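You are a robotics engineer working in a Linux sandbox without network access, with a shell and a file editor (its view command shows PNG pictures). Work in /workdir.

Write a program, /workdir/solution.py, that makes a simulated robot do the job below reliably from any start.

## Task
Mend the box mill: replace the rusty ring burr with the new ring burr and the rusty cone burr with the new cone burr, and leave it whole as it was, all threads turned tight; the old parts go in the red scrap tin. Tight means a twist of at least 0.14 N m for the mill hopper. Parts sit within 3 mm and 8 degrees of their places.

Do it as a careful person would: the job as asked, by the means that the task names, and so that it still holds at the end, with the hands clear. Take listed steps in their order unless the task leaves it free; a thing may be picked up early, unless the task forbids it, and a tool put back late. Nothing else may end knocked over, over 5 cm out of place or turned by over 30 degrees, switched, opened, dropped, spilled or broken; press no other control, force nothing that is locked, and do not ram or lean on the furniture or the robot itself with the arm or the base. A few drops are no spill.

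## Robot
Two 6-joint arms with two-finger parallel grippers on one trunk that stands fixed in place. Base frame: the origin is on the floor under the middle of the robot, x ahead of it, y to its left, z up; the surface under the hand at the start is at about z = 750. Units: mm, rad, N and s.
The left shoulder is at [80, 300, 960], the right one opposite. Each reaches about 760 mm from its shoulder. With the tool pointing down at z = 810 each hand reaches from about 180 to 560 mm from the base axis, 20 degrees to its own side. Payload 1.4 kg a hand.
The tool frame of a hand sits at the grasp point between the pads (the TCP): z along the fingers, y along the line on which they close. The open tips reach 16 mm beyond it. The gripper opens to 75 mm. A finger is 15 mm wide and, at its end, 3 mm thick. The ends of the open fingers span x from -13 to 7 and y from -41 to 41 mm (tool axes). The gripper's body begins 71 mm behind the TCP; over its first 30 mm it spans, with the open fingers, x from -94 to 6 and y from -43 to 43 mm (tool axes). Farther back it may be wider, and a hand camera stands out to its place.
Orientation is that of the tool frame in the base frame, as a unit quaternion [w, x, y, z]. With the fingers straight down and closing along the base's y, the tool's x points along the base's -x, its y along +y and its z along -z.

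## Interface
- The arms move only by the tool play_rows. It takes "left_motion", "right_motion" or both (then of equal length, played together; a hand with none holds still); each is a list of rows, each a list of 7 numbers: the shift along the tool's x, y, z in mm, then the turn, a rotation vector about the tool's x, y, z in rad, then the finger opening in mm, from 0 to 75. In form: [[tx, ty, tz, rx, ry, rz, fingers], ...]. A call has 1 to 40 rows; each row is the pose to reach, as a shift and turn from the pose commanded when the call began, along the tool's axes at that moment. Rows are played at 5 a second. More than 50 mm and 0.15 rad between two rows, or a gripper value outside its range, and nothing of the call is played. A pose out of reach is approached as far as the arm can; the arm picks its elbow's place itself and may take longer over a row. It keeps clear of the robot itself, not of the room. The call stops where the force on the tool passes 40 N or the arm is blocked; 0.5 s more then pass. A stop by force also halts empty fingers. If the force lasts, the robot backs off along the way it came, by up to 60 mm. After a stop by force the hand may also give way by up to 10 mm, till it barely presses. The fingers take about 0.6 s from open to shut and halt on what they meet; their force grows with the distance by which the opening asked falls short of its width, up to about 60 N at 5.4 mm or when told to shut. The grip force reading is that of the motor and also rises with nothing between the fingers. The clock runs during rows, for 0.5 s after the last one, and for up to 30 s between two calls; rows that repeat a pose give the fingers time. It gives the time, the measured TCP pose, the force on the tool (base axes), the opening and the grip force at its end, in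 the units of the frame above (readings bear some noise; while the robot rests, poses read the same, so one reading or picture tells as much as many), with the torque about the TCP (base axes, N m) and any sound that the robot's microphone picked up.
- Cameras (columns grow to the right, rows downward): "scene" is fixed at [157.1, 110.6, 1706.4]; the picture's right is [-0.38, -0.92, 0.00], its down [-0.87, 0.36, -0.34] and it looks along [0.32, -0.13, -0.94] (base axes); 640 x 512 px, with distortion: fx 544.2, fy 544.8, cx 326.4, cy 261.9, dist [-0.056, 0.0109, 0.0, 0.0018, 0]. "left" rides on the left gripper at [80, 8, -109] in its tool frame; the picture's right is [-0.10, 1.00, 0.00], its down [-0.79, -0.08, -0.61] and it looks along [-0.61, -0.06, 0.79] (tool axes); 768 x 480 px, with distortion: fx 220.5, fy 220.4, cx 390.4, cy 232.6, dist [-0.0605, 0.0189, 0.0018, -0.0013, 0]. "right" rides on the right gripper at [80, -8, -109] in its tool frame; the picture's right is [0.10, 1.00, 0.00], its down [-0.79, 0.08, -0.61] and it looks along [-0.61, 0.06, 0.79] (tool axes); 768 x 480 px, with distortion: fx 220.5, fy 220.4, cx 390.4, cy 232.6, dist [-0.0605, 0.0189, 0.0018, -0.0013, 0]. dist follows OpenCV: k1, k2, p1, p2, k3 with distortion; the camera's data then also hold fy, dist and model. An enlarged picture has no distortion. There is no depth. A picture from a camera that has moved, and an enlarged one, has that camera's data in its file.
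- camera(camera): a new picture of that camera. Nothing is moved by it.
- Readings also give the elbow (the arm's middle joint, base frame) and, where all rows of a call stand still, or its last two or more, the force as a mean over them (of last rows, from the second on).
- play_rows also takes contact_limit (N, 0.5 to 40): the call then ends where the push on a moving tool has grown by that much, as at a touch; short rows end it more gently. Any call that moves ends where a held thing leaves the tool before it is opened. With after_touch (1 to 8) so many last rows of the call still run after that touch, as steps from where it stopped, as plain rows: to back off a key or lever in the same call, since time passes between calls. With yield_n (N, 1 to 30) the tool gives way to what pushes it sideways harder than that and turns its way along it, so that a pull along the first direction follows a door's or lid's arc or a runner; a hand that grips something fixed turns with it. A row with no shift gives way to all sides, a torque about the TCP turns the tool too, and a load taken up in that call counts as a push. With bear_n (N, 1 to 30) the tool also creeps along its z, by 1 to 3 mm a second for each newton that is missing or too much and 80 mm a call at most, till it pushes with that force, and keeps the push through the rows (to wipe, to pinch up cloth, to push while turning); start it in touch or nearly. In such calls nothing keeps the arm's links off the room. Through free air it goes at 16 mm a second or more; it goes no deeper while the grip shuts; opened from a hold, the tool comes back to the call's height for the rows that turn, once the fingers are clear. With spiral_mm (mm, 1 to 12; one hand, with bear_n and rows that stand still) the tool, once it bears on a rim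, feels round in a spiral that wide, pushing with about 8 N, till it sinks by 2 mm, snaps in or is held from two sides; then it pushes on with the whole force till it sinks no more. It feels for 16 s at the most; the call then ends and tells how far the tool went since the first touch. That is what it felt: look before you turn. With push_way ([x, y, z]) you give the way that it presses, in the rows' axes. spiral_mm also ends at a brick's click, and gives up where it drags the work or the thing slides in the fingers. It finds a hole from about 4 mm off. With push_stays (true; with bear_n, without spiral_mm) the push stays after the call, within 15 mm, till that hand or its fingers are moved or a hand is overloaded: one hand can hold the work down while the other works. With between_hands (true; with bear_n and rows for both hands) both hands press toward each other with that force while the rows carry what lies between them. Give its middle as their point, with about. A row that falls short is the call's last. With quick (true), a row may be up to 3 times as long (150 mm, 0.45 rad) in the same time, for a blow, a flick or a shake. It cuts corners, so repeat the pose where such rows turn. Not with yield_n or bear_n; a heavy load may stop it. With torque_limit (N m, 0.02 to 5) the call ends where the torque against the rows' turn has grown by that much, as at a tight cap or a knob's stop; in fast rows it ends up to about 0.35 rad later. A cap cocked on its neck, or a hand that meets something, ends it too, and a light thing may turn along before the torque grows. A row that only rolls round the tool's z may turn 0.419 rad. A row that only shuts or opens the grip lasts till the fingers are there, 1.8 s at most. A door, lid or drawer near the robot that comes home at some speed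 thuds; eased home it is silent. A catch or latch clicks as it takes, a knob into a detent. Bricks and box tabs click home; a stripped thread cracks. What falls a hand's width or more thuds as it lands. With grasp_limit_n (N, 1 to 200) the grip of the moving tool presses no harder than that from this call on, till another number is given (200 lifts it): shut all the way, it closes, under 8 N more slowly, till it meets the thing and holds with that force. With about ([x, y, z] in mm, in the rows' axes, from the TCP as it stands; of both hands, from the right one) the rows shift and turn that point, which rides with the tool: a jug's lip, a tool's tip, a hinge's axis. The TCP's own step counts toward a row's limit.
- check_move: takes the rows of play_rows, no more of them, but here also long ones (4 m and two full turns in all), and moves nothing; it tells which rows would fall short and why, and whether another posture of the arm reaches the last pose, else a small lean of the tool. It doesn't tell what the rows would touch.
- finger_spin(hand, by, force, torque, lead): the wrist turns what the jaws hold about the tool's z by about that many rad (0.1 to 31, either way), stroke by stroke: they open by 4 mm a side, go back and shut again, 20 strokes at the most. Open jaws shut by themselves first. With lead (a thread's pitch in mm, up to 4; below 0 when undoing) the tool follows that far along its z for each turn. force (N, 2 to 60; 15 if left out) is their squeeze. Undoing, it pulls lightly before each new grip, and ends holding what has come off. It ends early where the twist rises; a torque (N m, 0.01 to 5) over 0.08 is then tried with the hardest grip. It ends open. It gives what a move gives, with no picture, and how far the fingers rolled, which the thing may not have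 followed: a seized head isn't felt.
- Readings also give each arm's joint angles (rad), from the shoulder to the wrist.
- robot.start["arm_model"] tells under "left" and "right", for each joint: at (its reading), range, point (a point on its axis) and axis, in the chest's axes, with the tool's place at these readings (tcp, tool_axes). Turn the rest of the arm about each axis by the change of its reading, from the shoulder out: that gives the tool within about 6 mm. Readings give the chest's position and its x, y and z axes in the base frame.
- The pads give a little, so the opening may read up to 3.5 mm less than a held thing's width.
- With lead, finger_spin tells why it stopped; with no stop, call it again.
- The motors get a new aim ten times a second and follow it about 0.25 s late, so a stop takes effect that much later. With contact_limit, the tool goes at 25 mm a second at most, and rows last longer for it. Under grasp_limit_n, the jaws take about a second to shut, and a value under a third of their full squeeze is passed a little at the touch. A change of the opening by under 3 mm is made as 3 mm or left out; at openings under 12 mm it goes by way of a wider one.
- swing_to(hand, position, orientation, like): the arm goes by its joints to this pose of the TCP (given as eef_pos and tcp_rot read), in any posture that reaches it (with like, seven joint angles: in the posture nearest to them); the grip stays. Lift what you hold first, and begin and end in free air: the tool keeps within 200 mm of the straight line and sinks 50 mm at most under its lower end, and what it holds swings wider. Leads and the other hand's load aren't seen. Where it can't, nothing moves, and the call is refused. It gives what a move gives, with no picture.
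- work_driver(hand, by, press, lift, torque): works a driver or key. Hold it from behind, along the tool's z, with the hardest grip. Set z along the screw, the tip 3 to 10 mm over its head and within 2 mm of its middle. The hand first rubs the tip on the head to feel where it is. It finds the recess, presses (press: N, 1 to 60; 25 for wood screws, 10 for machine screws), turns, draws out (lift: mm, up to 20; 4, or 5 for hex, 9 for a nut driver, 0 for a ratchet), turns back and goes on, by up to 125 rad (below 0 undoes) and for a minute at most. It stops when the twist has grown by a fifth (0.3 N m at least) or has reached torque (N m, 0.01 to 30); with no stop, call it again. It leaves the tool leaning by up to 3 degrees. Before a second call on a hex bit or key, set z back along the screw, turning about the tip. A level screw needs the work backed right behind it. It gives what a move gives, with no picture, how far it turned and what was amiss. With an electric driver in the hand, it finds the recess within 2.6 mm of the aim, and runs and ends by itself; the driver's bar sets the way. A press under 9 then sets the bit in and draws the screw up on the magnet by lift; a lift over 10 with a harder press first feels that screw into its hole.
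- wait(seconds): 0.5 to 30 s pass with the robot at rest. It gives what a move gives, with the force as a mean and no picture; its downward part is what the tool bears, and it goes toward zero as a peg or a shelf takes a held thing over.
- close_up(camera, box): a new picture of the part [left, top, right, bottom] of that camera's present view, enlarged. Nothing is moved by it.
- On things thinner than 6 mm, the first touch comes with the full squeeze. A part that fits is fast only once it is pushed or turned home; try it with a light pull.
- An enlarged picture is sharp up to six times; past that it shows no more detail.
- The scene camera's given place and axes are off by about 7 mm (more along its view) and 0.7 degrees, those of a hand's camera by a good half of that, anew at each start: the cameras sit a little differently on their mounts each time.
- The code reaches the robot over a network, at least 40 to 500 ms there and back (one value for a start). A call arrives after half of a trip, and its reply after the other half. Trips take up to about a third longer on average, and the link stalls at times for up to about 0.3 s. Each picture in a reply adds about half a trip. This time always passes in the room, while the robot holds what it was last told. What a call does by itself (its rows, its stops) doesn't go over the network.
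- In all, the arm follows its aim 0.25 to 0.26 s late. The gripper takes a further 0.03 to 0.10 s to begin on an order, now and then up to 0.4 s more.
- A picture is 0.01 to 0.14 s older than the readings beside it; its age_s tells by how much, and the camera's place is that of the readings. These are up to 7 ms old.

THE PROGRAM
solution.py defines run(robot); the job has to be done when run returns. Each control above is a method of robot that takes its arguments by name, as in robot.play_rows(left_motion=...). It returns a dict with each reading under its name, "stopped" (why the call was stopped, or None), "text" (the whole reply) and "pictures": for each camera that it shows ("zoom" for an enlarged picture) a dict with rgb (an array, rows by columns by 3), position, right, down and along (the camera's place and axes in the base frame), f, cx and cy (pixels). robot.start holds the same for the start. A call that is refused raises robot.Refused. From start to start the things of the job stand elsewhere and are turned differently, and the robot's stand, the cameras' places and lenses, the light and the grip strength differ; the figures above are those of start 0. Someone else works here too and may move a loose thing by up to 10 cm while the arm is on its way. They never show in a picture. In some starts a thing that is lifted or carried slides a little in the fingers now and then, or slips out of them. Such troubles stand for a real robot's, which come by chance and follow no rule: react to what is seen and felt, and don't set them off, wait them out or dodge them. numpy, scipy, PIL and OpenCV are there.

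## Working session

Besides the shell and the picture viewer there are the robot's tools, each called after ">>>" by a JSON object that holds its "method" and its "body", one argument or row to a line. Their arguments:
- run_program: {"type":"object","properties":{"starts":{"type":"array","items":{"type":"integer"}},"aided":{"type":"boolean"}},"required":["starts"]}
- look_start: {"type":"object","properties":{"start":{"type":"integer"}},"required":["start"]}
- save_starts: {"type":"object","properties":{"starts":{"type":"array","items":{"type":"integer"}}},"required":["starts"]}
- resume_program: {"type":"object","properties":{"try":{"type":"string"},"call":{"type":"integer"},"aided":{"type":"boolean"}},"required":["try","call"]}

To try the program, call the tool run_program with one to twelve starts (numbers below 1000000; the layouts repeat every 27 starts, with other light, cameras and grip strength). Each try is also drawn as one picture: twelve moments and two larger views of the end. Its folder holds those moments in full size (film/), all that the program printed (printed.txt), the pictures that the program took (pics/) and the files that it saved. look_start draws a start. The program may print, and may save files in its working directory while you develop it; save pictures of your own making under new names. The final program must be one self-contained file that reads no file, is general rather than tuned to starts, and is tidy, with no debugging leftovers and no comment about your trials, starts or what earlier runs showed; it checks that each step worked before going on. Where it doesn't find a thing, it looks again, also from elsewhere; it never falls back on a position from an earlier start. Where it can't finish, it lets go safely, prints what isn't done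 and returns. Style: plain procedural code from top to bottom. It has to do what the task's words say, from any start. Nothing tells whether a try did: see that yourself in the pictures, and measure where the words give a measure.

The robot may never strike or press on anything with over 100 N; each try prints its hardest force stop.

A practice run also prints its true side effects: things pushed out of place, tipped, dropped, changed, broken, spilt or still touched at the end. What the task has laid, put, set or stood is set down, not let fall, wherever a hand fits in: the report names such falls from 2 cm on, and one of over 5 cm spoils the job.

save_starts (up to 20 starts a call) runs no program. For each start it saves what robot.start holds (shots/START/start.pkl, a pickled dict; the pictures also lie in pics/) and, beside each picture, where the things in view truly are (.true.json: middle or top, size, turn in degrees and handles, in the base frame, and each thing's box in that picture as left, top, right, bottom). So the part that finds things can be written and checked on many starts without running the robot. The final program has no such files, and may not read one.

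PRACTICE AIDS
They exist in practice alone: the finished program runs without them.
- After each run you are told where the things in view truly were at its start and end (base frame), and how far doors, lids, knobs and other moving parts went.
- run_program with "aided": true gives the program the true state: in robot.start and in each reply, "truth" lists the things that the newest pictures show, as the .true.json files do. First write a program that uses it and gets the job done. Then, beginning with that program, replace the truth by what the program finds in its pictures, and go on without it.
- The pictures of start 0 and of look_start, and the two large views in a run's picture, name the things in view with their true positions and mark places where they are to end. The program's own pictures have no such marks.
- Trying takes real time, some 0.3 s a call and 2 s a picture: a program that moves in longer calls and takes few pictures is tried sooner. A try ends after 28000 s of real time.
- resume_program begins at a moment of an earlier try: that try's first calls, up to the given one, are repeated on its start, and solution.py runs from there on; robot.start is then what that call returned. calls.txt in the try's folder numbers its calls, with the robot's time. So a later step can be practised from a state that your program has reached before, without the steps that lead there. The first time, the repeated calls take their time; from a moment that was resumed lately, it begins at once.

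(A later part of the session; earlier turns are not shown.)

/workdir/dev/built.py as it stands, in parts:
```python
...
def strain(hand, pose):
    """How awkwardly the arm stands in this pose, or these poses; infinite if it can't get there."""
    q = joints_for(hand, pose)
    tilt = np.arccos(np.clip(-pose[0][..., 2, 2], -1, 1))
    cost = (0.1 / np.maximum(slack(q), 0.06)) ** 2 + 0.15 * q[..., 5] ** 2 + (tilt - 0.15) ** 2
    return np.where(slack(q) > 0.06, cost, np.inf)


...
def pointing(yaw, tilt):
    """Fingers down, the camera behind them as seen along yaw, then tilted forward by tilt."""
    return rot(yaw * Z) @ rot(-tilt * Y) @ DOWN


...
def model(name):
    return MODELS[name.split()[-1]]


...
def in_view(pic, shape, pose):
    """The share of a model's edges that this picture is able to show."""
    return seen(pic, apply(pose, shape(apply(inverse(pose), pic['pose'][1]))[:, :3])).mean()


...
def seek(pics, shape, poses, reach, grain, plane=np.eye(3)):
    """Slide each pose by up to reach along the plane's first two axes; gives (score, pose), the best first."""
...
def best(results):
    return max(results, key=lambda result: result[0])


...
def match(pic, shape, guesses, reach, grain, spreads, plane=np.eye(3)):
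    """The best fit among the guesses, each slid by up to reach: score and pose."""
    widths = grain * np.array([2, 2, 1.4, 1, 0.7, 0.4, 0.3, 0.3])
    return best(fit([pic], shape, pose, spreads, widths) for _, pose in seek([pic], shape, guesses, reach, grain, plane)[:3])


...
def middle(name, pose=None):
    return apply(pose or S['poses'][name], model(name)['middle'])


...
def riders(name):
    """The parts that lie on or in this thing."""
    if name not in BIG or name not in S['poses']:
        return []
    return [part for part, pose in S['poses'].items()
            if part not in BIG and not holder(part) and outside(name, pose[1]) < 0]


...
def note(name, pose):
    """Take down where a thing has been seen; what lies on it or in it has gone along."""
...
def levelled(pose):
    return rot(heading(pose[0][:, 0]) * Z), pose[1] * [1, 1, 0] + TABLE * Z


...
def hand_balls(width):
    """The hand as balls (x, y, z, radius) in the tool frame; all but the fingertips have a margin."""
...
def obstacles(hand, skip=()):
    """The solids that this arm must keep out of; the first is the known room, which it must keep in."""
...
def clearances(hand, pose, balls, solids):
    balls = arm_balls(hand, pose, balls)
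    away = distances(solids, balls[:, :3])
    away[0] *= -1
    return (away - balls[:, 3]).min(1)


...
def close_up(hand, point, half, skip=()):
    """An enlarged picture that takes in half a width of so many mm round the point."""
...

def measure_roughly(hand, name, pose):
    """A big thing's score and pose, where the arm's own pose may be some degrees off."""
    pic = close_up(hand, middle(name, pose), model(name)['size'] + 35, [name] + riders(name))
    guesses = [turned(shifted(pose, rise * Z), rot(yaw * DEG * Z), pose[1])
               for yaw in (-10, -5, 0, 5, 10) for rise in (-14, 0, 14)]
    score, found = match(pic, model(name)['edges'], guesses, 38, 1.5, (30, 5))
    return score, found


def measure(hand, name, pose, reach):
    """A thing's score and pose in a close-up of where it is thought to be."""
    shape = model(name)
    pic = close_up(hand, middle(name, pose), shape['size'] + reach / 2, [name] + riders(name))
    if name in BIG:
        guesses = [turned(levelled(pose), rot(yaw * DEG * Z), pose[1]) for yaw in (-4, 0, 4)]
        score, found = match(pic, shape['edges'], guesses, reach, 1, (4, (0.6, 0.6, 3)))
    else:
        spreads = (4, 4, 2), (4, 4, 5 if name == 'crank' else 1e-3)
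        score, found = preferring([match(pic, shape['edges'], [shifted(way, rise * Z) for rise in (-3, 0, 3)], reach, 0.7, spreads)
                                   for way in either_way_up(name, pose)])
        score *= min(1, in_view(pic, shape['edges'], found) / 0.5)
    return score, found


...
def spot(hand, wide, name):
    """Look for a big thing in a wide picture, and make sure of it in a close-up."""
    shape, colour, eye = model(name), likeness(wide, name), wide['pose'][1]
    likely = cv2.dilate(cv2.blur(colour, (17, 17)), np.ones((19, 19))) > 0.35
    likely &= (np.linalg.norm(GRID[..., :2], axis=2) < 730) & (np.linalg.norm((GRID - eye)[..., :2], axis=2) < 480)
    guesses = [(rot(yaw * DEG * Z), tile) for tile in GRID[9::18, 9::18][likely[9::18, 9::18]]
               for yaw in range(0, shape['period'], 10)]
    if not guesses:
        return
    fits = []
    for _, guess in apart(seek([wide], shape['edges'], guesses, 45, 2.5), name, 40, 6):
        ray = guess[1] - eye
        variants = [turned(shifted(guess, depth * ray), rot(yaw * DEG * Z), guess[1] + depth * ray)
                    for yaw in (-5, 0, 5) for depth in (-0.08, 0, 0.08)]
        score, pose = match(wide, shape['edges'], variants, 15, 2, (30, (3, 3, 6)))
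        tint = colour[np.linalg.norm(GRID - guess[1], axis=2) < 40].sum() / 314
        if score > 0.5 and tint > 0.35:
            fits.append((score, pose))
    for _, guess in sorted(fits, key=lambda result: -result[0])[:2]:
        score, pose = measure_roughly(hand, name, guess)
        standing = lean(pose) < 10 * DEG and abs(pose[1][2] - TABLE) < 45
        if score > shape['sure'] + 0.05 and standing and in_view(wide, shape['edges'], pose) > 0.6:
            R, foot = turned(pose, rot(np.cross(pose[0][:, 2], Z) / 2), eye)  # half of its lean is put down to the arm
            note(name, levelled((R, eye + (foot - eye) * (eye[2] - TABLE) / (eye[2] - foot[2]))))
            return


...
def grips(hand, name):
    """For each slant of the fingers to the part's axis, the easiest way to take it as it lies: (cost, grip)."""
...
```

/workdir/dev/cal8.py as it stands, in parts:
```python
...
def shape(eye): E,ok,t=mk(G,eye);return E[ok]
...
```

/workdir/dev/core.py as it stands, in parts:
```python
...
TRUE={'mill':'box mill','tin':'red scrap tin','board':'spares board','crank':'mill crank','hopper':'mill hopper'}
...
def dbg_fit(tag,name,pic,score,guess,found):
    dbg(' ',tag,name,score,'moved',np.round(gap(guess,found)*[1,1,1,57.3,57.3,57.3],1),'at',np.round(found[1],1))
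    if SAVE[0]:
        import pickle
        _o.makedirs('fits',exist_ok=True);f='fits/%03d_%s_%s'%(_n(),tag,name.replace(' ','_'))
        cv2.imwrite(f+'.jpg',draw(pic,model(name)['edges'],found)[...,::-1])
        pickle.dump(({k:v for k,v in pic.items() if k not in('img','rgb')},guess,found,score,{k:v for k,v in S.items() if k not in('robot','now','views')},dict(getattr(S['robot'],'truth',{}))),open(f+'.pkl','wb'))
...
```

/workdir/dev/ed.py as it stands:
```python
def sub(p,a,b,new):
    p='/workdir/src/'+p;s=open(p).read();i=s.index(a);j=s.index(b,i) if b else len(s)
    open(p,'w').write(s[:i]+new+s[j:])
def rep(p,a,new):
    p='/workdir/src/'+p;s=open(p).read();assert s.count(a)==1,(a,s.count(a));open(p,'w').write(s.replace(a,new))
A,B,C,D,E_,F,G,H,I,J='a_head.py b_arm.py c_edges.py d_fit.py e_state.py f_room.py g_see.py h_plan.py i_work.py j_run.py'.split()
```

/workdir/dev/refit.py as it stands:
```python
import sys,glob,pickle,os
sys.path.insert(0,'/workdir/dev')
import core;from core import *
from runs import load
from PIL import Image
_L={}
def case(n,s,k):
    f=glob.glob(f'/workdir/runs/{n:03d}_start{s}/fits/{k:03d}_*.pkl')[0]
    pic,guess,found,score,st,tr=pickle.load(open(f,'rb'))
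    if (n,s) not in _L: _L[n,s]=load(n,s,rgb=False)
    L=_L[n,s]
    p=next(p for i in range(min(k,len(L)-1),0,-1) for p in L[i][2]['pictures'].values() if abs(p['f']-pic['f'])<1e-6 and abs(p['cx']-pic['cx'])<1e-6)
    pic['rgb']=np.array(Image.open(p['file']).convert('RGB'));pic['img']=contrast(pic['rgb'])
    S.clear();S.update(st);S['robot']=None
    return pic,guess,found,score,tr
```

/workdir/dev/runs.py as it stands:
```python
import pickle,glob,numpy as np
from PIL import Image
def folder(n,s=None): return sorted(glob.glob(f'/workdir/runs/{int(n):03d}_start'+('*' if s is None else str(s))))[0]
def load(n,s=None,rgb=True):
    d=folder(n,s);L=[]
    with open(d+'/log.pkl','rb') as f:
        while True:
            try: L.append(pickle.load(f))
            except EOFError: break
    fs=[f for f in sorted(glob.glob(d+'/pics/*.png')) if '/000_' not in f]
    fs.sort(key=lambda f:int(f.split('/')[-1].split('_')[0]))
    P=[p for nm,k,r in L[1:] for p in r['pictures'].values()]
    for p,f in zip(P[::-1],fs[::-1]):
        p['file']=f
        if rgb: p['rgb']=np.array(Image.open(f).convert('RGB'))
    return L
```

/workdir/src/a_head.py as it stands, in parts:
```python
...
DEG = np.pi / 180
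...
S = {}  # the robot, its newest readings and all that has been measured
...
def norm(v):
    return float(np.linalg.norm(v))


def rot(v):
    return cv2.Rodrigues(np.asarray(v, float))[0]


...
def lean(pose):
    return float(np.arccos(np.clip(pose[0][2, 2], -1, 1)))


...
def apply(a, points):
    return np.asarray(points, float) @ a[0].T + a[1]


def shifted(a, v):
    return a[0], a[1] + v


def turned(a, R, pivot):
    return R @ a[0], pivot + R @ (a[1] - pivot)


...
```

View /workdir/v.png

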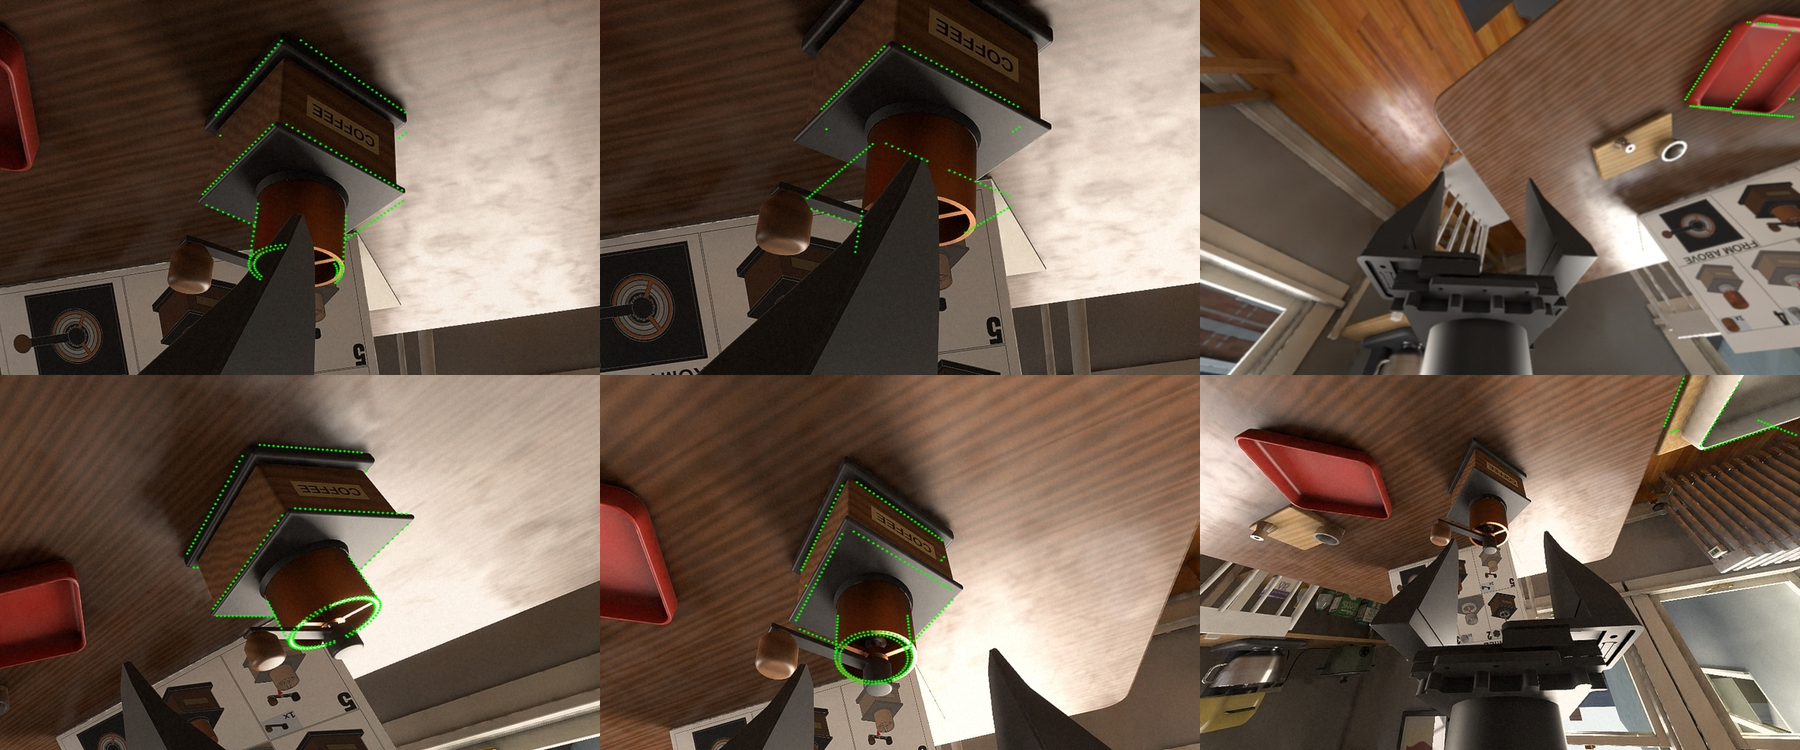

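```bash
cd /workdir; cat > /tmp/r1.py <<'EOF'
import sys;sys.path.insert(0,'/workdir/dev')
from refit import *
import re
F=[f for f in sorted(glob.glob('/workdir/runs/02[89]_*/fits/*_rough_*.pkl'))]
def one(f):
    n,s,k=map(int,re.findall(r'\d+',f));name=f.split('_')[-1][:-4]
    pic,pose,found,score,tr=case(n,s,k);t=tr.get(TRUE[name])
    if score>.85 or not t: return
    g=[turned(shifted(pose, rise * Z), rot(np.array([*tip, yaw]) * DEG), middle(name,pose)) for yaw in (-10, -5, 0, 5, 10) for rise in (-14, 0, 14) for tip in ((0,0),(5,0),(-5,0),(0,5),(0,-5))]
    s2,f2=match(pic,model(name)['edges'],g,38,1.5,(30,5))
    w=1.5*np.array([2, 2, 1.4, 1, 0.7, 0.4, 0.3, 0.3]);s3,f3=best(fit([pic],model(name)['edges'],p,(30,5),w) for _,p in seek([pic],model(name)['edges'],g,38,1.5)[:8])
    return '%d/%d/%d %-5s d%3.0f view %.2f old %.2f new %.2f top8 %.2f lean %.0f'%(n,s,k,name,norm((f3[1]-t['centre'])[:2]),in_view(pic,model(name)['edges'],f3),score,s2,s3,lean(f3)/DEG),score,s2,s3
from multiprocessing import Pool
R=[r for r in Pool(2).map(one,F,4) if r]
print(len(F),len(R))
for l,a,b,c in R:
    if abs(a-b)>.04 or abs(a-c)>.04 or c<.68: print(l)
EOF
timeout 570 python3 /tmp/r1.py
```

```text
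431 241
28/55/4 tin   d 66 view 1.00 old 0.65 new 0.65 top8 0.65 lean 4
28/55/5 tin   d 24 view 1.00 old 0.73 new 0.98 top8 0.98 lean 5
28/55/6 board d100 view 0.97 old 0.59 new 0.61 top8 0.61 lean 12
28/55/7 board d117 view 1.00 old 0.56 new 0.63 top8 0.63 lean 10
28/55/34 tin   d 10 view 1.00 old 0.58 new 0.59 top8 0.59 lean 5
28/57/3 mill  d 98 view 0.36 old 0.35 new 0.36 top8 0.36 lean 3
28/57/4 mill  d 22 view 0.78 old 0.46 new 0.53 top8 0.53 lean 4
28/57/9 board d 11 view 1.00 old 0.70 new 0.88 top8 0.88 lean 3
28/57/12 mill  d333 view 0.25 old 0.76 new 0.80 top8 0.80 lean 6
28/57/21 mill  d 14 view 1.00 old 0.40 new 0.42 top8 0.58 lean 4
28/57/25 mill  d 20 view 1.00 old 0.66 new 0.74 top8 0.74 lean 5
28/61/8 board d 16 view 1.00 old 0.78 new 0.78 top8 0.90 lean 3
28/65/27 tin   d 15 view 0.97 old 0.80 new 0.97 top8 0.97 lean 2
28/68/9 board d 23 view 1.00 old 0.69 new 0.69 top8 0.90 lean 4
28/68/13 mill  d  9 view 1.00 old 0.52 new 0.52 top8 0.73 lean 2
28/68/27 board d 29 view 1.00 old 0.51 new 0.51 top8 0.51 lean 1
28/68/41 tin   d 12 view 1.00 old 0.46 new 0.48 top8 0.55 lean 5
28/68/207 tin   d 15 view 1.00 old 0.70 new 0.70 top8 0.91 lean 2
28/68/301 tin   d  8 view 1.00 old 0.59 new 0.52 top8 0.58 lean 9
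28/70/8 board d 18 view 1.00 old 0.70 new 0.70 top8 0.88 lean 4
28/70/22 board d 17 view 1.00 old 0.74 new 0.51 top8 0.65 lean 3
28/70/24 board d 49 view 1.00 old 0.42 new 0.87 top8 0.87 lean 10
28/70/26 board d 47 view 1.00 old 0.57 new 0.88 top8 0.88 lean 10
28/71/3 mill  d  9 view 0.78 old 0.59 new 0.59 top8 0.59 lean 2
28/71/8 mill  d452 view 0.76 old 0.29 new 0.34 top8 0.34 lean 2
28/71/9 board d 50 view 1.00 old 0.57 new 0.57 top8 0.57 lean 2
28/71/10 board d 25 view 0.92 old 0.33 new 0.31 top8 0.38 lean 5
28/71/24 mill  d  9 view 1.00 old 0.70 new 0.70 top8 0.77 lean 1
28/73/301 mill  d  7 view 1.00 old 0.82 new 0.89 top8 0.89 lean 0
28/74/8 board d  5 view 1.00 old 0.74 new 0.74 top8 0.84 lean 3
29/104/5 board d 76 view 1.00 old 0.68 new 0.67 top8 0.72 lean 4
29/104/6 board d 21 view 1.00 old 0.59 new 0.48 top8 0.60 lean 3
29/105/5 tin   d102 view 1.00 old 0.39 new 0.43 top8 0.43 lean 10
29/105/10 board d 22 view 1.00 old 0.66 new 0.67 top8 0.67 lean 8
29/106/18 mill  d  8 view 1.00 old 0.67 new 0.67 top8 0.67 lean 1
29/107/5 board d682 view 1.00 old 0.46 new 0.47 top8 0.47 lean 5
29/107/6 board d635 view 1.00 old 0.44 new 0.44 top8 0.52 lean 3
29/83/18 board d  9 view 1.00 old 0.67 new 0.88 top8 0.88 lean 2
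29/83/20 board d 27 view 1.00 old 0.67 new 0.88 top8 0.88 lean 5
29/84/3 mill  d 24 view 0.79 old 0.50 new 0.55 top8 0.55 lean 4
29/84/4 mill  d 67 view 0.49 old 0.52 new 0.52 top8 0.52 lean 6
29/84/9 board d 26 view 1.00 old 0.69 new 0.87 top8 0.87 lean 3
29/84/12 mill  d319 view 0.36 old 0.58 new 0.64 top8 0.64 lean 6
29/84/21 mill  d 11 view 1.00 old 0.43 new 0.43 top8 0.52 lean 5
29/84/24 mill  d 19 view 1.00 old 0.44 new 0.80 top8 0.80 lean 5
29/84/27 mill  d 15 view 0.72 old 0.66 new 0.66 top8 0.66 lean 4
29/84/29 mill  d 20 view 1.00 old 0.42 new 0.75 top8 0.75 lean 5
29/84/31 mill  d 20 view 1.00 old 0.44 new 0.73 top8 0.73 lean 5
29/84/34 mill  d 15 view 0.71 old 0.66 new 0.66 top8 0.66 lean 4
29/84/36 mill  d 19 view 1.00 old 0.42 new 0.74 top8 0.74 lean 5
29/84/38 mill  d 19 view 1.00 old 0.39 new 0.74 top8 0.74 lean 5
29/84/41 mill  d 15 view 0.71 old 0.65 new 0.65 top8 0.66 lean 4
29/84/43 mill  d 20 view 1.00 old 0.47 new 0.74 top8 0.74 lean 5
29/84/47 mill  d 20 view 1.00 old 0.41 new 0.75 top8 0.75 lean 5
29/84/50 mill  d 20 view 1.00 old 0.40 new 0.73 top8 0.74 lean 5
29/85/3 mill  d  7 view 1.00 old 0.66 new 0.65 top8 0.66 lean 1
29/85/4 board d979 view 0.78 old 0.54 new 0.55 top8 0.55 lean 8
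29/89/4 board d689 view 1.00 old 0.61 new 0.62 top8 0.62 lean 10
29/91/22 board d  5 view 1.00 old 0.61 new 0.82 top8 0.82 lean 0
29/94/6 board d 63 view 1.00 old 0.67 new 0.69 top8 0.74 lean 10
29/94/24 board d 30 view 0.94 old 0.56 new 0.51 top8 0.56 lean 8
29/94/37 tin   d 32 view 1.00 old 0.45 new 0.45 top8 0.51 lean 8
29/94/43 tin   d  8 view 1.00 old 0.81 new 0.54 top8 0.98 lean 1
29/96/4 tin   d 64 view 0.59 old 0.46 new 0.38 top8 0.50 lean 5
29/96/11 board d 11 view 1.00 old 0.75 new 0.75 top8 0.84 lean 2
```

```bash
cd /workdir; cat > /tmp/r2.py <<'EOF'
import sys,time;sys.path.insert(0,'/workdir/dev')
from refit import *
import re
F=[f for f in sorted(glob.glob('/workdir/runs/02[6-9]_*/fits/*_rough_*.pkl')) if pickle.load(open(f,'rb'))[3]<.8]
W=np.array([2, 2, 1.4, 1, 0.7, 0.4, 0.3, 0.3]);W2=np.r_[4,4,3,W]
def M(pic,sh,g,reach,top,w,sp=(30,5)): return best(fit([pic],sh,p,sp,1.5*w) for _,p in seek([pic],sh,g,reach,1.5)[:top])
def G(name,pose,yaws,rises,tips): return [turned(shifted(pose, rise * Z), rot(np.array([*tip, yaw]) * DEG), middle(name,pose)) for yaw in yaws for rise in rises for tip in tips]
T0=((0,0),);T5=((0,0),(5,0),(-5,0),(0,5),(0,-5));T3=((0,0),(3,0),(-3,0),(0,3),(0,-3))
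def one(f):
    n,s,k=map(int,re.findall(r'\d+',f));name=f.split('_')[-1][:-4]
    pic,pose,found,score,tr=case(n,s,k);t=tr.get(TRUE[name]);sh=model(name)['edges']
    if not t or norm((pose[1]-t['centre'])[:2])>70: return
    Y5=(-10,-5,0,5,10);out=[];tm=[]
    def add(fn):
        t0=time.process_time();r=fn();out.append(r[0]);tm.append(time.process_time()-t0);return r
    add(lambda:(score,found))
    a=add(lambda:M(pic,sh,G(name,pose,Y5,(-14,0,14),T0),38,8,W))
    b=add(lambda:M(pic,sh,G(name,pose,Y5,(-14,0,14),T0),38,8,W2))
    c=add(lambda:M(pic,sh,G(name,pose,Y5,(-14,0,14),T5),38,8,W))
    d=add(lambda:M(pic,sh,G(name,pose,Y5,(-14,0,14),T5),38,8,W2))
    e=add(lambda:M(pic,sh,G(name,pose,Y5,(-30,-15,0,15,30),T5),38,8,W2))
    for r in(b,d,e): add(lambda:best([r,M(pic,sh,G(name,r[1],(-3,0,3),(-8,0,8),T3),12,6,W2)]))
    return '%d/%d/%d %s'%(n,s,k,name),out,tm
from multiprocessing import Pool
R=[r for r in Pool(2).map(one,F,2) if r];pickle.dump(R,open('/tmp/r2.pkl','wb'))
A=np.array([r[1] for r in R]);B=A.max(1)
print(len(R),'old, top8, top8 wide, lean, lean wide, deep lean wide, +2nd of (2,4,5)');print((A>B[:,None]-.05)[B>.66].mean(0),(B>.66).sum(),np.mean([r[2] for r in R],0))
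for r in R:
    if r[1][-1]<max(r[1])-.05 or max(r[1])<.66: print(r[0],np.array(r[1]))
EOF
timeout 1500 python3 /tmp/r2.py
```

```text
221 old, top8, top8 wide, lean, lean wide, deep lean wide, +2nd of (2,4,5)
[0.7  0.86 0.9  0.86 0.91 0.93 0.94 0.94 0.94] 204 [0.   0.25 0.33 0.41 0.49 0.63 0.32 0.31 0.32]
26/31/19 mill [0.77 0.77 0.64 0.77 0.64 0.64 0.64 0.64 0.64]
26/42/4 tin [0.44 0.49 0.49 0.47 0.49 0.49 0.58 0.59 0.59]
26/42/44 tin [0.46 0.65 0.74 0.63 0.62 0.61 0.78 0.62 0.62]
26/49/3 mill [0.62 0.62 0.62 0.62 0.62 0.62 0.62 0.62 0.62]
26/49/19 mill [0.62 0.62 0.62 0.62 0.62 0.62 0.62 0.62 0.62]
26/49/29 mill [0.62 0.62 0.57 0.62 0.57 0.57 0.57 0.57 0.57]
26/50/23 board [0.41 0.49 0.54 0.42 0.44 0.43 0.91 0.46 0.46]
27/57/3 mill [0.54 0.54 0.46 0.54 0.54 0.54 0.54 0.54 0.54]
27/65/18 board [0.51 0.58 0.86 0.59 0.86 0.49 0.86 0.86 0.57]
27/68/22 board [0.36 0.39 0.93 0.37 0.93 0.51 0.93 0.93 0.51]
27/70/22 board [0.37 0.51 0.53 0.35 0.53 0.53 0.53 0.53 0.53]
27/71/3 mill [0.61 0.63 0.63 0.63 0.63 0.61 0.63 0.63 0.63]
28/55/4 tin [0.65 0.65 0.65 0.65 0.65 0.65 0.65 0.65 0.65]
28/57/4 mill [0.46 0.54 0.53 0.53 0.53 0.54 0.54 0.54 0.54]
28/57/21 mill [0.4  0.48 0.51 0.58 0.55 0.51 0.54 0.55 0.54]
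28/68/41 tin [0.46 0.48 0.92 0.55 0.64 0.9  0.98 0.98 0.9 ]
28/68/301 tin [0.59 0.59 0.98 0.58 0.98 0.81 0.98 0.98 0.86]
28/71/3 mill [0.59 0.63 0.63 0.59 0.59 0.59 0.63 0.63 0.63]
28/71/10 board [0.33 0.44 0.5  0.38 0.5  0.5  0.5  0.5  0.5 ]
28/71/24 mill [0.7  0.77 0.7  0.77 0.7  0.7  0.7  0.7  0.7 ]
29/104/6 board [0.59 0.59 0.59 0.6  0.6  0.6  0.61 0.61 0.61]
29/105/10 board [0.66 0.67 0.78 0.67 0.78 0.67 0.78 0.78 0.67]
29/106/18 mill [0.67 0.76 0.67 0.67 0.67 0.67 0.67 0.67 0.67]
29/84/3 mill [0.5  0.52 0.55 0.55 0.55 0.55 0.55 0.55 0.55]
29/84/21 mill [0.43 0.8  0.8  0.52 0.51 0.49 0.8  0.53 0.51]
29/84/34 mill [0.66 0.66 0.52 0.66 0.5  0.66 0.66 0.66 0.66]
29/85/3 mill [0.66 0.66 0.66 0.66 0.66 0.66 0.66 0.66 0.66]
29/94/37 tin [0.45 0.54 0.66 0.51 0.66 0.49 0.66 0.66 0.51]
29/96/8 board [0.68 0.68 0.8  0.68 0.68 0.68 0.86 0.68 0.68]
```

```bash
cd /workdir; cat > /tmp/r3.py <<'EOF'
exec(open('/tmp/r2.py').read().split('def one')[0])
OLD={r[0]:r[1] for r in pickle.load(open('/tmp/r2.pkl','rb'))}
def MM(pic,sh,g,reach,grain,top,sp=(30,5)): return best(fit([pic],sh,p,sp,grain*W) for _,p in seek([pic],sh,g,reach,grain)[:top])
def one(f):
    n,s,k=map(int,re.findall(r'\d+',f));name=f.split('_')[-1][:-4];tag='%d/%d/%d %s'%(n,s,k,name)
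    if tag not in OLD: return
    pic,pose,found,score,tr=case(n,s,k);sh=model(name)['edges'];Y5=(-10,-5,0,5,10);out=[]
    for top in(3,6):
        a=MM(pic,sh,G(name,pose,Y5,(-14,0,14),T0),38,1.5,top)
        b=MM(pic,sh,G(name,pose,Y5,(-14,0,14),T0),38,3,top)
        a2,b2=[MM(pic,sh,G(name,r[1],(-3,0,3),(-8,0,8),T3),12,1.5,top) for r in(a,b)]
        out+=[max(a[0],a2[0]),b2[0],max(a[0],a2[0],b2[0])]
    return tag,OLD[tag]+out
from multiprocessing import Pool
R=[r for r in Pool(2).map(one,F,2) if r];pickle.dump(R,open('/tmp/r3.pkl','wb'))
A=np.array([r[1] for r in R]);B=A.max(1);ok=B>.66
print((A>B[:,None]-.05)[ok].mean(0),ok.sum())
for c in((1,6),(1,2),(3,6),(1,7)): print(c,(A[:,c].max(1)>B-.05)[ok].mean())
EOF
timeout 1500 python3 /tmp/r3.py
```

```text
[0.67 0.83 0.87 0.83 0.88 0.9  0.91 0.9  0.91 0.82 0.89 0.93 0.88 0.93 0.95] 209
(1, 6) 0.9330143540669856
(1, 2) 0.9043062200956937
(3, 6) 0.9282296650717703
(1, 7) 0.9234449760765551
```

```bash
cd /workdir; cat > /tmp/e4.py <<'EOF'
import sys;sys.path.insert(0,'/workdir/dev')
from ed import *
sub(G,"def measure_roughly(","def measure(",'''def variants(name, pose, rise, turns):
    """The pose and its like: higher, lower, and turned by these rotation vectors, given in degrees."""
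    return [turned(shifted(pose, k * rise * Z), rot(turn * DEG), middle(name, pose)) for k in (-1, 0, 1) for turn in turns]


def measure_roughly(hand, name, pose):
    """A big thing's score and pose, where the arm's own pose may be some degrees off."""
    pic, edges = close_up(hand, middle(name, pose), model(name)['size'] + 35, [name] + riders(name)), model(name)['edges']
    guesses = variants(name, pose, 14, [yaw * Z for yaw in range(-10, 11, 5)])
    firsts = [match(pic, edges, guesses, 38, grain, (30, 5))[1] for grain in (1.5, 3)]
    turns = [3 * (yaw * Z + tip) for yaw in (-1, 0, 1) for tip in (0, X, -X, Y, -Y)]
    score, found = best(match(pic, edges, variants(name, first, 8, turns), 12, 1.5, (30, 5)) for first in firsts)
    score *= min(1, in_view(pic, edges, found) / 0.6)
    dbg_fit('rough', name, pic, score, pose, found)
    return score, found


''')
rep(D,"grain, plane)[:3])","grain, plane)[:5])")
rep(G,"        if score > 0.5 and tint > 0.35:\n","        if score > 0.5 and tint > 0.35 and in_view(wide, shape['edges'], pose) > 0.5:\n")
EOF
python3 /tmp/e4.py; cat > /tmp/p1.py <<'EOF'
import sys;sys.path.insert(0,'/workdir/dev')
from refit import *
pic,guess,found,score,tr=case(29,85,72);L=load(29,85,rgb=False)
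S['now']=next(L[j][2] for j in range(72,0,-1) if 'left_eef_pos' in L[j][2]);note('new cone',found);print(found[1],S['poses']['board'][1],S['offsets']['right']/DEG,tr['spares board'])
for d in(0,-3,-6,-10):
    S['poses']['new cone']=shifted(found,d*Y);g=grips('right','new cone');print(d,[(round(c,1),round(np.arccos(-gr[0][2,2])/DEG)) for c,gr in g])
EOF
python3 /tmp/p1.py; grep -E 'PLAN new cone|shut new cone' runs/026_start31/out.txt | head -3; grep -E 'offsets' runs/029_start85/out.txt
```

```text
[ 103.3  -483.42  770.44] [ 156.07 -451.33  750.  ] [ 0.   -0.18  0.94  0.8  -0.67  1.4 ] {'name': 'spares board', 'centre': [168.0, -451.0, 758.0], 'size': [140.0, 90.0, 16.0], 'yaw': -135.0, 'tilt': 0, 'foot_top_z': [750.0, 766.0]}
0 []
-3 [(np.float64(1.9), 15), (np.float64(1.6), 15), (np.float64(3.2), 10), (np.float64(2.3), 10)]
-6 [(np.float64(1.0), 15), (np.float64(1.2), 15), (np.float64(1.0), 10), (np.float64(1.2), 10), (np.float64(1.3), 5), (np.float64(1.4), 5)]
[67] PLAN new cone right -> table 2.95 slant 15 | from [ 105. -489.  811.] tilt 13 q [2.24 0.77 1.55 0.18] | to [260. -96. 791.] tilt 15 q [ 1.86  0.84  1.72 -0.58] lean 0
[71]     shut new cone middle [ 104.9 -483.7  787.6] lean 1 | true [115.0, -486.0, 783.0] y32.0 t2 F [-0.6, 1.5, 1.2] w 14.2
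[74] PLAN new cone right -> table 1.47 slant 15 | from [ 104. -511.  851.] tilt 14 q [2.05 0.99 1.56 0.17] | to [ 361. -376.  791.] tilt 15 q [ 2.1   0.58  1.84 -1.34] lean 0
[14] offsets right [-0.03  0.24  0.24  1.04 -0.8   0.36] miss 0.01 [410.96 -56.36 750.  ]
[16] offsets right [-0.   -0.13  0.88  0.79 -0.69  1.25] miss 1.38 [408.99 -56.19 750.16]
[18] offsets right [ 0.   -0.09  0.81  0.87 -0.71  1.47] miss 1.69 [408.96 -56.58 750.21]
[20] offsets right [ 0.   -0.18  0.94  0.8  -0.67  1.4 ] miss 2.06 [409.06 -57.21 750.25]/tmp/p1.py:6: RuntimeWarning: invalid value encountered in arccos
  S['poses']['new cone']=shifted(found,d*Y);g=grips('right','new cone');print(d,[(round(c,1),round(np.arccos(-gr[0][2,2])/DEG)) for c,gr in g])
Traceback (most recent call last):
  File "/tmp/p1.py", line 6, in <module>
    S['poses']['new cone']=shifted(found,d*Y);g=grips('right','new cone');print(d,[(round(c,1),round(np.arccos(-gr[0][2,2])/DEG)) for c,gr in g])
                                                                                               ~~~~~^^^^^^^^^^^^^^^^^^^^^^^^^^^^
ValueError: cannot convert float NaN to integer
```

```bash
cd /workdir; cat >> /tmp/p1.py <<'EOF'
EOF
sed -i '/^for d in/,$d' /tmp/p1.py; cat >> /tmp/p1.py <<'EOF'
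name='new cone';pose=S['poses'][name];hand='right';solids=obstacles(hand,[name]);balls=hand_balls(36)
for height,depth in model(name)['holds']:
  for slant in(0,-10,-20,-30,-40):
    o=[]
    for yaw in(-150,-120,-90,-60,-30,0):
        R=rot(slant*DEG*-X)@pointing(yaw*DEG,0);T=R,apply(pose,height*Z)-depth*R[:,2]
        c=clearances(hand,T,balls,solids);o.append('%4.1f/%5.1f(%d)'%(max(strain(hand,T),strain(hand,shifted(T,40*Z))),c.min(),c.argmin()))
    print(height,slant,R[:,2],*o)
EOF
python3 /tmp/p1.py; grep -n "BODY" -r src | head
```

```text
[ 103.3  -483.42  770.44] [ 156.07 -451.33  750.  ] [ 0.   -0.18  0.94  0.8  -0.67  1.4 ] {'name': 'spares board', 'centre': [168.0, -451.0, 758.0], 'size': [140.0, 90.0, 16.0], 'yaw': -135.0, 'tilt': 0, 'foot_top_z': [750.0, 766.0]}
30 0 [ 0.  0. -1.]  0.2/-23.6(2)  0.1/-16.3(2)  0.1/ -2.6(2)  0.1/-16.3(2)  0.1/-23.6(2)  0.3/-23.6(2)
30 -10 [ 0.    0.17 -0.98]  0.2/-19.2(2)  0.1/ -9.5(2)  0.0/ -0.4(2)  0.0/ -9.5(2)  0.1/-19.2(2)  0.2/-20.0(2)
30 -20 [ 0.    0.34 -0.94]  0.2/-12.1(2)  0.1/ -5.5(2)  0.1/ -3.8(0)  0.1/ -5.5(2)  0.2/-12.1(2)  0.3/-15.2(2)
30 -30 [ 0.    0.5  -0.87]  0.4/-17.4(0)  0.3/-29.1(0)  0.2/-32.6(0)  0.2/-31.9(0)  0.3/-19.4(0)  0.5/ -9.3(2)
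30 -40 [ 0.    0.64 -0.77]  0.7/-43.2(0)  0.6/-54.1(0)  0.5/-57.1(0)  0.5/-56.7(0)  0.6/-45.3(0)  0.8/-25.9(0)
27 0 [ 0.  0. -1.]  0.2/-22.8(2)  0.1/-16.2(2)  0.1/ -2.5(2)  0.1/-16.2(2)  0.1/-22.8(2)  0.3/-22.9(2)
27 -10 [ 0.    0.17 -0.98]  0.2/-18.3(2)  0.1/ -8.6(2)  0.0/  0.4(2)  0.0/ -8.6(2)  0.1/-18.3(2)  0.2/-19.1(2)
27 -20 [ 0.    0.34 -0.94]  0.2/-10.4(2)  0.1/ -5.7(2)  0.1/ -5.0(0)  0.1/ -5.7(2)  0.2/-10.4(2)  0.3/-13.6(2)
27 -30 [ 0.    0.5  -0.87]  0.4/-19.4(0)  0.3/-31.1(0)  0.2/-34.6(0)  0.2/-33.8(0)  0.3/-21.4(0)  0.5/ -8.4(2)
27 -40 [ 0.    0.64 -0.77]  0.7/-46.0(0)  0.6/-56.9(0)  0.5/-59.8(0)  0.6/-59.4(0)  0.7/-48.0(0)  0.9/-28.7(0)
src/f_room.py:3:BODY = faces([block((-200, 178), (-478, 478), (815, 858))]
src/f_room.py:47:    return np.vstack([fence(known, 140, 0.3), TABLE_TOP, BODY, faces([block(*extent)]), *solids_about(skip)])
src/f_room.py:121:    screens = [placed(BODY, IDENTITY, -12)] + [s for s in solids_about() if distances(s, point[None]).min() > 20]
src/h_plan.py:9:    beyond = BODY[0, :4] @ np.r_[point, 1]
src/h_plan.py:10:    return Z + 0.6 * BODY[0, beyond.argmax(), :3] * (beyond.max() < 25)
src/g_see.py:6:    blockers = [placed(hand_solids(opening(hand)), here), placed(BODY, IDENTITY, -15), *solids_about(skip, -2)]
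```

```bash
cd /workdir; grep -vE 'play_rows>|close_up>' runs/029_start96/out.txt | cut -c1-250 | grep -B9 -A7 Trouble
```

```text
[78] travel right [498.02 -83.76 840.55] rise 0 margin 30 rows 4
[80]   measure new cone 0.18 moved [-2.   0.3  3.5 -2.  -1.   3.8] at [525.4 -77.3 773.4]
[81]   scrutiny new cone 0.06 mottled 0.04 [510.44 -77.73 765.41] 118.07
[81] PLAN new cone left -> table 4.45 slant 65 | from [504. -34. 772.] tilt 32 q [ 0.95  0.71  1.11 -0.87] | to [301. 167. 789.] tilt 47 q [2.3  0.41 0.78 1.28] lean 18
[81] travel right [ 314.5  -439.03 1000.  ] rise 0 margin 30 rows 19
[82] travel left [504.09 -34.13 811.64] rise 0 margin 6 rows 25
[85]   measure new cone 0.68 moved [-7.4  6.4  1.3 -1.2  0.1  0.8] at [497.6 -62.2 764.1]
[85] travel left [496.24 -27.55 812.2 ] rise 0 margin 30 rows 4
[87]   measure new cone 0.66 moved [ 1.6  2.3  0.9 -0.2 -0.   0. ] at [499.2 -59.9 765. ]
Trouble: the new cone lies otherwise than it seemed
[88] PLAN new cone left -> table 5.22 slant 70 | from [498. -26. 774.] tilt 29 q [ 0.97  0.74  1.17 -0.86] | to [300. 168. 788.] tilt 52 q [2.45 0.16 0.67 1.44] lean 18
[88] travel left [497.78 -26.31 813.6 ] rise 0 margin 30 rows 5
[90]   measure new cone 0.67 moved [-2.  -2.1 -1.   0.2 -0.  -0.3] at [497.2 -62.1 764. ]
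[95]     shut new cone middle [496.6 -45.3 761.5] lean 99 | true [502.0, -45.0, 759.0] y19.0 t97 F [3.8, -1.8, 0.1] w 13.3
[98]   held new cone 0.72 moved [ 0.2  0.3  0.4 -0.  -0.  -0.1] at [497.8 -62.1 807.8]
[98] PLAN new cone left -> table 3.48 slant 70 | from [496. -29. 817.] tilt 29 q [ 0.9   0.86  1.18 -0.86] | to [300. 169. 788.] tilt 52 q [2.43 0.18 0.67 1.43] lean 18
[98] travel left [300.09 168.55 827.98] rise 125 margin 6 rows 36
--
[302]     over new cone in mill [ -1.2   0.6 144.1] lean 0.1 | mill [443.0, 193.0, 826.0] y-92.0 | true [443.0, 193.0, 912.0] y152.0 t0 F [7.5, -2.3, 1.7] w 14.2
[303]     sunk new cone in mill [-1.2 -1.1 84.7] lean 0.1 | mill [443.0, 193.0, 826.0] y-92.0 | true [444.0, 193.0, 853.0] y152.0 t0 F [-0.7, 0.7, 0.4] w 14.2
[306]   measure mill 0.85 moved [-0.2  0.3 -0.6 -0.3  0.1  0.1] at [438.2 194.5 750.8]
[307]   measure new cone 0.66 moved [-0.5 -0.4  0.6 -0.   0.8 -0. ] at [437.6 194.4 836.3]
[307]     left new cone in mill [-0.5 -0.3 85.6] lean 0.8 | mill [443.0, 193.0, 826.0] y-92.0 | true [444.0, 193.0, 852.0] y152.0 t0 F [0.9, -1.1, -3.4] w 36.0
[307] ===== screw the hopper on tight 515.3
[307] PLAN hopper left -> mill 0.78 slant 10 | from [399.  61. 790.] tilt 11 q [ 1.59  0.64  1.51 -0.31] | to [436. 195. 879.] tilt 10 q [1.56 0.88 1.59 0.17] lean 0
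[307] travel left [398.89  60.99 829.89] rise 25 margin 30 rows 11
[309]   measure hopper 0.13 moved [-16.8  23.9  -3.8  -1.6  -3.4   0. ] at [383.1  82.9 747.3]
Trouble: the hopper is not where it was
[311] travel left [394.16  95.72 915.34] rise 0 margin 30 rows 8
[313] travel left [363.37  52.28 915.34] rise 0 margin 30 rows 16
[315] travel left [369.59  80.51 915.34] rise 0 margin 30 rows 10
[317]   candidates hopper [  0.9  361.23  98.6  774.34   0.57] [  0.82 361.21  98.64 774.4  179.37] [  0.3  559.71  82.13 790.87  39.51] [  0.28 560.49  81.43 788.93 141.88]
[317] travel left [343.06 110.74 882.15] rise 0 margin 30 rows 6
[319]   measure hopper 0.91 moved [-1.2  1.9  1.3  0.2 -0.   0. ] at [360.1 100.3 750.6]
[320]   scrutiny hopper 0.88 mottled 0.12 [360.03 100.43 775.62] 0.35
--
[344]     sunk hopper in mill [-0.4 -0.6 88.3] lean 0.2 | mill [443.0, 193.0, 826.0] y-92.0 | true [443.0, 193.0, 864.0] y-19.0 t0 F [1.1, 0.5, 0.0] w 56.3
[347]   measure mill 0.88 moved [-0.7  0.   0.3  0.   0.1 -0.2] at [437.7 194.1 750.8]
[348]   measure hopper 0.9 moved [-0.3  0.2 -1.3 -0.1 -0.1 -0. ] at [437.3 194.2 838.6]
[348]     left hopper in mill [-0.5  0.  87.7] lean 0.1 | mill [443.0, 193.0, 826.0] y-92.0 | true [443.0, 193.0, 864.0] y-19.0 t0 F [-6.4, 2.4, -3.1] w 75.1
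[348] stroke 100 10
[348] travel left [437.37 192.29 916.67] rise 0 margin 30 rows 16
[350]   measure mill 0.88 moved [ 0.3 -0.5 -0.2  0.3  0.3 -0.1] at [438.  193.6 750.6]
[351]   measure mill 0.86 moved [ 0.1 -0.   0.   0.  -0.  -0. ] at [438.1 193.6 750.6]
[357]     turned -3.49 None hopper in mill [ 0.3 -0.4 88.1] lean 0.0 | mill [443.0, 193.0, 826.0] y-92.0 | true [443.0, 193.0, 863.0] y141.0 t0 F [4.1, -0.2, 1.9] w 55.7
Trouble: the robot refused a move (row 1 steps farther than a row can; nothing moved)
[361] stroke 100 10
[361] travel left [438.22 191.18 916.43] rise 0 margin 30 rows 10
[363]   measure mill 0.89 moved [ 0.2  1.7 -0.3 -0.1  0.   0.3] at [438.4 195.3 750.2]
[363] travel left [438.55 193.09 916.08] rise 0 margin 30 rows 4
[365]   measure mill 0.89 moved [-0.3 -0.1 -0.4  0.   0.1 -0.1] at [438.1 195.2 749.9]
[372]     turned -3.49 None hopper in mill [ 0.4 -0.3 87. ] lean 0.0 | mill [442.0, 193.0, 827.0] y-92.0 | true [442.0, 193.0, 863.0] y-60.0 t1 F [-5.6, 0.4, 0.2] w 57.1
[376]   measure mill 0.89 moved [-0.3 -0.3 -0.5 -0.   0.1  0.2] at [437.8 194.9 749.4]
```

```bash
cd /workdir; for s in 105 106 91; do echo "#### $s"; grep -vE 'play_rows>|close_up>|  spot' runs/029_start$s/out.txt | cut -c1-200 | grep -B4 -A5 Trouble; done
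```

```text
#### 105
[319] ===== push the crank on 674.7
[319] PLAN crank left -> mill 2.06 slant 5 | from [356. 215. 771.] tilt 6 q [ 1.94  0.63  1.6  -0.74] | to [506. 250. 912.] tilt 5 q [ 1.19  1.21  1.63 -1.6 ] lean 1
[319] travel left [356.78 214.87 811.37] rise 50 margin 30 rows 16
[321]   measure crank 0.06 moved [ 22.2 -15.1  -3.   -0.   -0.    0.7] at [377.4 200.3 746.9]
Trouble: the crank is not where it was
[323] travel left [337.74 248.13 915.34] rise 0 margin 30 rows 7
[325] travel left [323.08 196.95 915.34] rise 0 margin 30 rows 16
[327] travel left [319.59 225.64 915.34] rise 0 margin 30 rows 10
[329]   candidates crank [  0.82 373.69 267.7  757.54   0.09] [  0.44 382.26 269.11 758.07  14.7 ] [  0.38 346.57 232.96 758.67   0.51] [  0.36 442.4  250.3  763.44  76.98]
[329] travel left [357.88 269.33 835.94] rise 0 margin 30 rows 7
#### 106
[160]   held rusty cone 0.69 moved [-1.8  0.7 -0.3  0.6 -0.1 -0. ] at [436.2 245.2 917.2]
[160] PLAN rusty cone left -> tin 0.56 slant 10 | from [435. 245. 957.] tilt 10 q [ 1.36  1.14  1.57 -0.07] | to [408. -15. 794.] tilt 10 q [ 1.18  0.81  1.57 -0.03] lean 0
[160] travel left [407.98 -15.12 834.13] rise 0 margin 30 rows 14
[162]   measure tin 0.6 moved [-10.2  -1.3   3.3  -0.7   0.   -0.3] at [404.1 -25.1 753.3]
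Trouble: the tin is not where it was
[165]   rough tin 0.98 moved [ 0.1  0.2  0.2 -0.1  0.9 -0.3] at [393.2 -33.5 754.1]
[165] PLAN rusty cone left -> tin 0.56 slant 10 | from [408. -14. 872.] tilt 10 q [ 1.01  1.06  1.58 -0.04] | to [379. -31. 794.] tilt 10 q [ 1.26  0.78  1.55 -0.14] lean 0
[165] travel left [378.51 -30.72 834.13] rise 0 margin 30 rows 6
[167]   measure tin 0.8 moved [-0.1  0.2  0.7 -0.7 -0.4  0.3] at [393.8 -33.2 750.7]
[168]   held rusty cone 0.63 moved [-0.7 -0.3  0.  -0.5  1.1 -0. ] at [381.9 -35.1 800.7]
#### 91
[26] offsets right [ 0.06  1.79 -2.83 -0.36  1.1   0.24] miss 11.73 [ 559.56 -199.9   751.17]
[26] travel right [ 536.2  -230.16  903.05] rise 0 margin 30 rows 13
[28]   rough board 0.87 moved [-0.9  1.3 -0.  -0.2 -2.7 -0.5] at [ 558.7 -198.6  750. ]
[28] offsets right [ 0.02  1.2  -1.87  0.04  1.63  2.7 ] miss 13.09 [ 552.16 -202.66  750.53]
Trouble: the views of the board do not agree
[31]   rough board 0.87 moved [-0.7  0.1  0.5 -0.2 -0.3 -0.1] at [ 542.6 -194.6  749.8]
[31] travel right [ 512.24 -202.57  905.38] rise 0 margin 30 rows 12
[33]   rough board 0.82 moved [ 1.7 -0.4  0.3  0.4 -0.4  0.2] at [ 541.3 -197.1  750.3]
[33] offsets right [ 0.01  0.    0.04  0.39  0.3  -0.09] miss 0.01 [ 538.51 -199.28  749.99]
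[33] travel right [ 497.51 -157.68  896.16] rise 0 margin 30 rows 12
--
[194]   held rusty ring 0.71 moved [ 0.4  0.  -0.3  0.1 -0.3 -0. ] at [491.2 252.6 917.8]
[194] PLAN rusty ring left -> tin 1.94 slant 35 | from [485. 253. 943.] tilt 35 q [1.79 0.54 1.58 0.02] | to [644.  -0. 783.] tilt 45 q [ 0.74  0.37  1.43 -0.14] lean 10
[194] travel left [643.91  -0.11 823.48] rise 0 margin 14 rows 15
[196]   measure tin 0.62 moved [ 3.9 -4.9  0.7 -0.1  0.1 -0.7] at [635.4  -8.1 752.5]
Trouble: the tin is not where it was
[199]   rough tin 0.85 moved [-0.   0.1  0.2  0.2  0.1 -0. ] at [624.5  14.  751.3]
[199] PLAN rusty ring left -> tin 2.49 slant 35 | from [638.   6. 859.] tilt 45 q [ 0.69  0.56  1.44 -0.14] | to [639.  22. 782.] tilt 45 q [0.85 0.35 1.87 0.46] lean 11
[199] travel left [639.46  22.28 822.08] rise 0 margin 30 rows 10
[201]   measure tin 0.59 moved [-1.8 -2.1  2.2  0.   0.4  1. ] at [623.9  12.2 752.2]
Trouble: the tin is not where it was
[205]   rough tin 0.93 moved [ 0.4  0.  -0.  -0.1  0.2  0. ] at [631.   -3.6 753.7]
[205] PLAN rusty ring left -> tin 1.89 slant 35 | from [641.  21. 877.] tilt 46 q [0.7  0.6  1.87 0.46] | to [604. -10. 782.] tilt 45 q [0.99 0.29 1.88 0.33] lean 10
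[205] travel left [603.89 -10.22 821.66] rise 0 margin 30 rows 6
[207]   measure tin 0.94 moved [-0.2  0.2  3.6 -0.4 -0.4  0.8] at [634.2  -2.7 753.6]
[208]   held rusty ring 0.69 moved [ 0. -0. -0. -0. -0.  0.] at [616.5 -13.6 804.3]
```

```bash
cd /workdir; cat > /tmp/r4.py <<'EOF'
exec(open('/tmp/r2.py').read().split('def one')[0])
F=[f for f in sorted(glob.glob('/workdir/runs/02[6-9]_*/fits/*_measure_tin.pkl')+glob.glob('/workdir/runs/02[6-9]_*/fits/*_measure_mill.pkl')) if pickle.load(open(f,'rb'))[3]<(.8 if 'tin' in f else .66)]
def one(f):
    n,s,k=map(int,re.findall(r'\d+',f));name=f.split('_')[-1][:-4];tag='%d/%d/%d %s'%(n,s,k,name)
    pic,pose,found,score,tr=case(n,s,k);sh=model(name)['edges'];out=[score];sp=(4,(.6,.6,3));P=levelled(pose)
    a=match(pic,sh,variants(name,P,0,[y*Z for y in(-4,0,4)])[:3],20,1,sp)
    b=match(pic,sh,variants(name,P,5,[y*Z for y in(-4,0,4)]),20,1,sp)
    c=match(pic,sh,variants(name,P,5,[y*Z for y in(-4,0,4)]),20,2,sp)
    c=match(pic,sh,variants(name,levelled(c[1]),4,[y*Z for y in(-2,0,2)]),5,1,sp)
    return tag,np.array(out+[a[0],b[0],c[0]]),gap(pose,best([a,b,c])[1])[:3],round(in_view(pic,sh,pose),2),S['thread']
from multiprocessing import Pool
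for r in Pool(2).map(one,F,2): print(*r)
EOF
timeout 570 python3 /tmp/r4.py
```

```text
26/49/392 mill [0.66 0.66 0.66 0.66] [-0.13 -1.22  0.19] 0.99 0
28/66/251 tin [0.77 0.77 0.77 0.86] [-28.9   -8.89  -0.33] 0.9 13.16091227970608
28/68/289 tin [0.69 0.69 0.69 0.61] [-12.31  -4.38  -0.81] 0.59 13.371770435062576
29/106/162 tin [0.6  0.6  0.94 0.94] [-21.25  -8.67   3.55] 0.88 13.161499579566632
29/106/167 tin [0.8  0.8  0.91 0.91] [-1.71  0.13  3.51] 0.89 13.161499579566632
29/106/184 tin [0.79 0.79 0.85 0.87] [-0.62  0.98  2.68] 0.8 13.161499579566632
29/91/196 tin [0.62 0.62 0.96 0.96] [-0.02 -0.53  2.51] 0.7 13.161056219509362
29/91/201 tin [0.59 0.59 0.76 0.79] [-9.13 -3.24  4.53] 0.62 13.161056219509362
29/94/221 tin [0.74 0.74 0.91 0.91] [ 7.03 -1.09  1.22] 0.53 13.16254228504903
```

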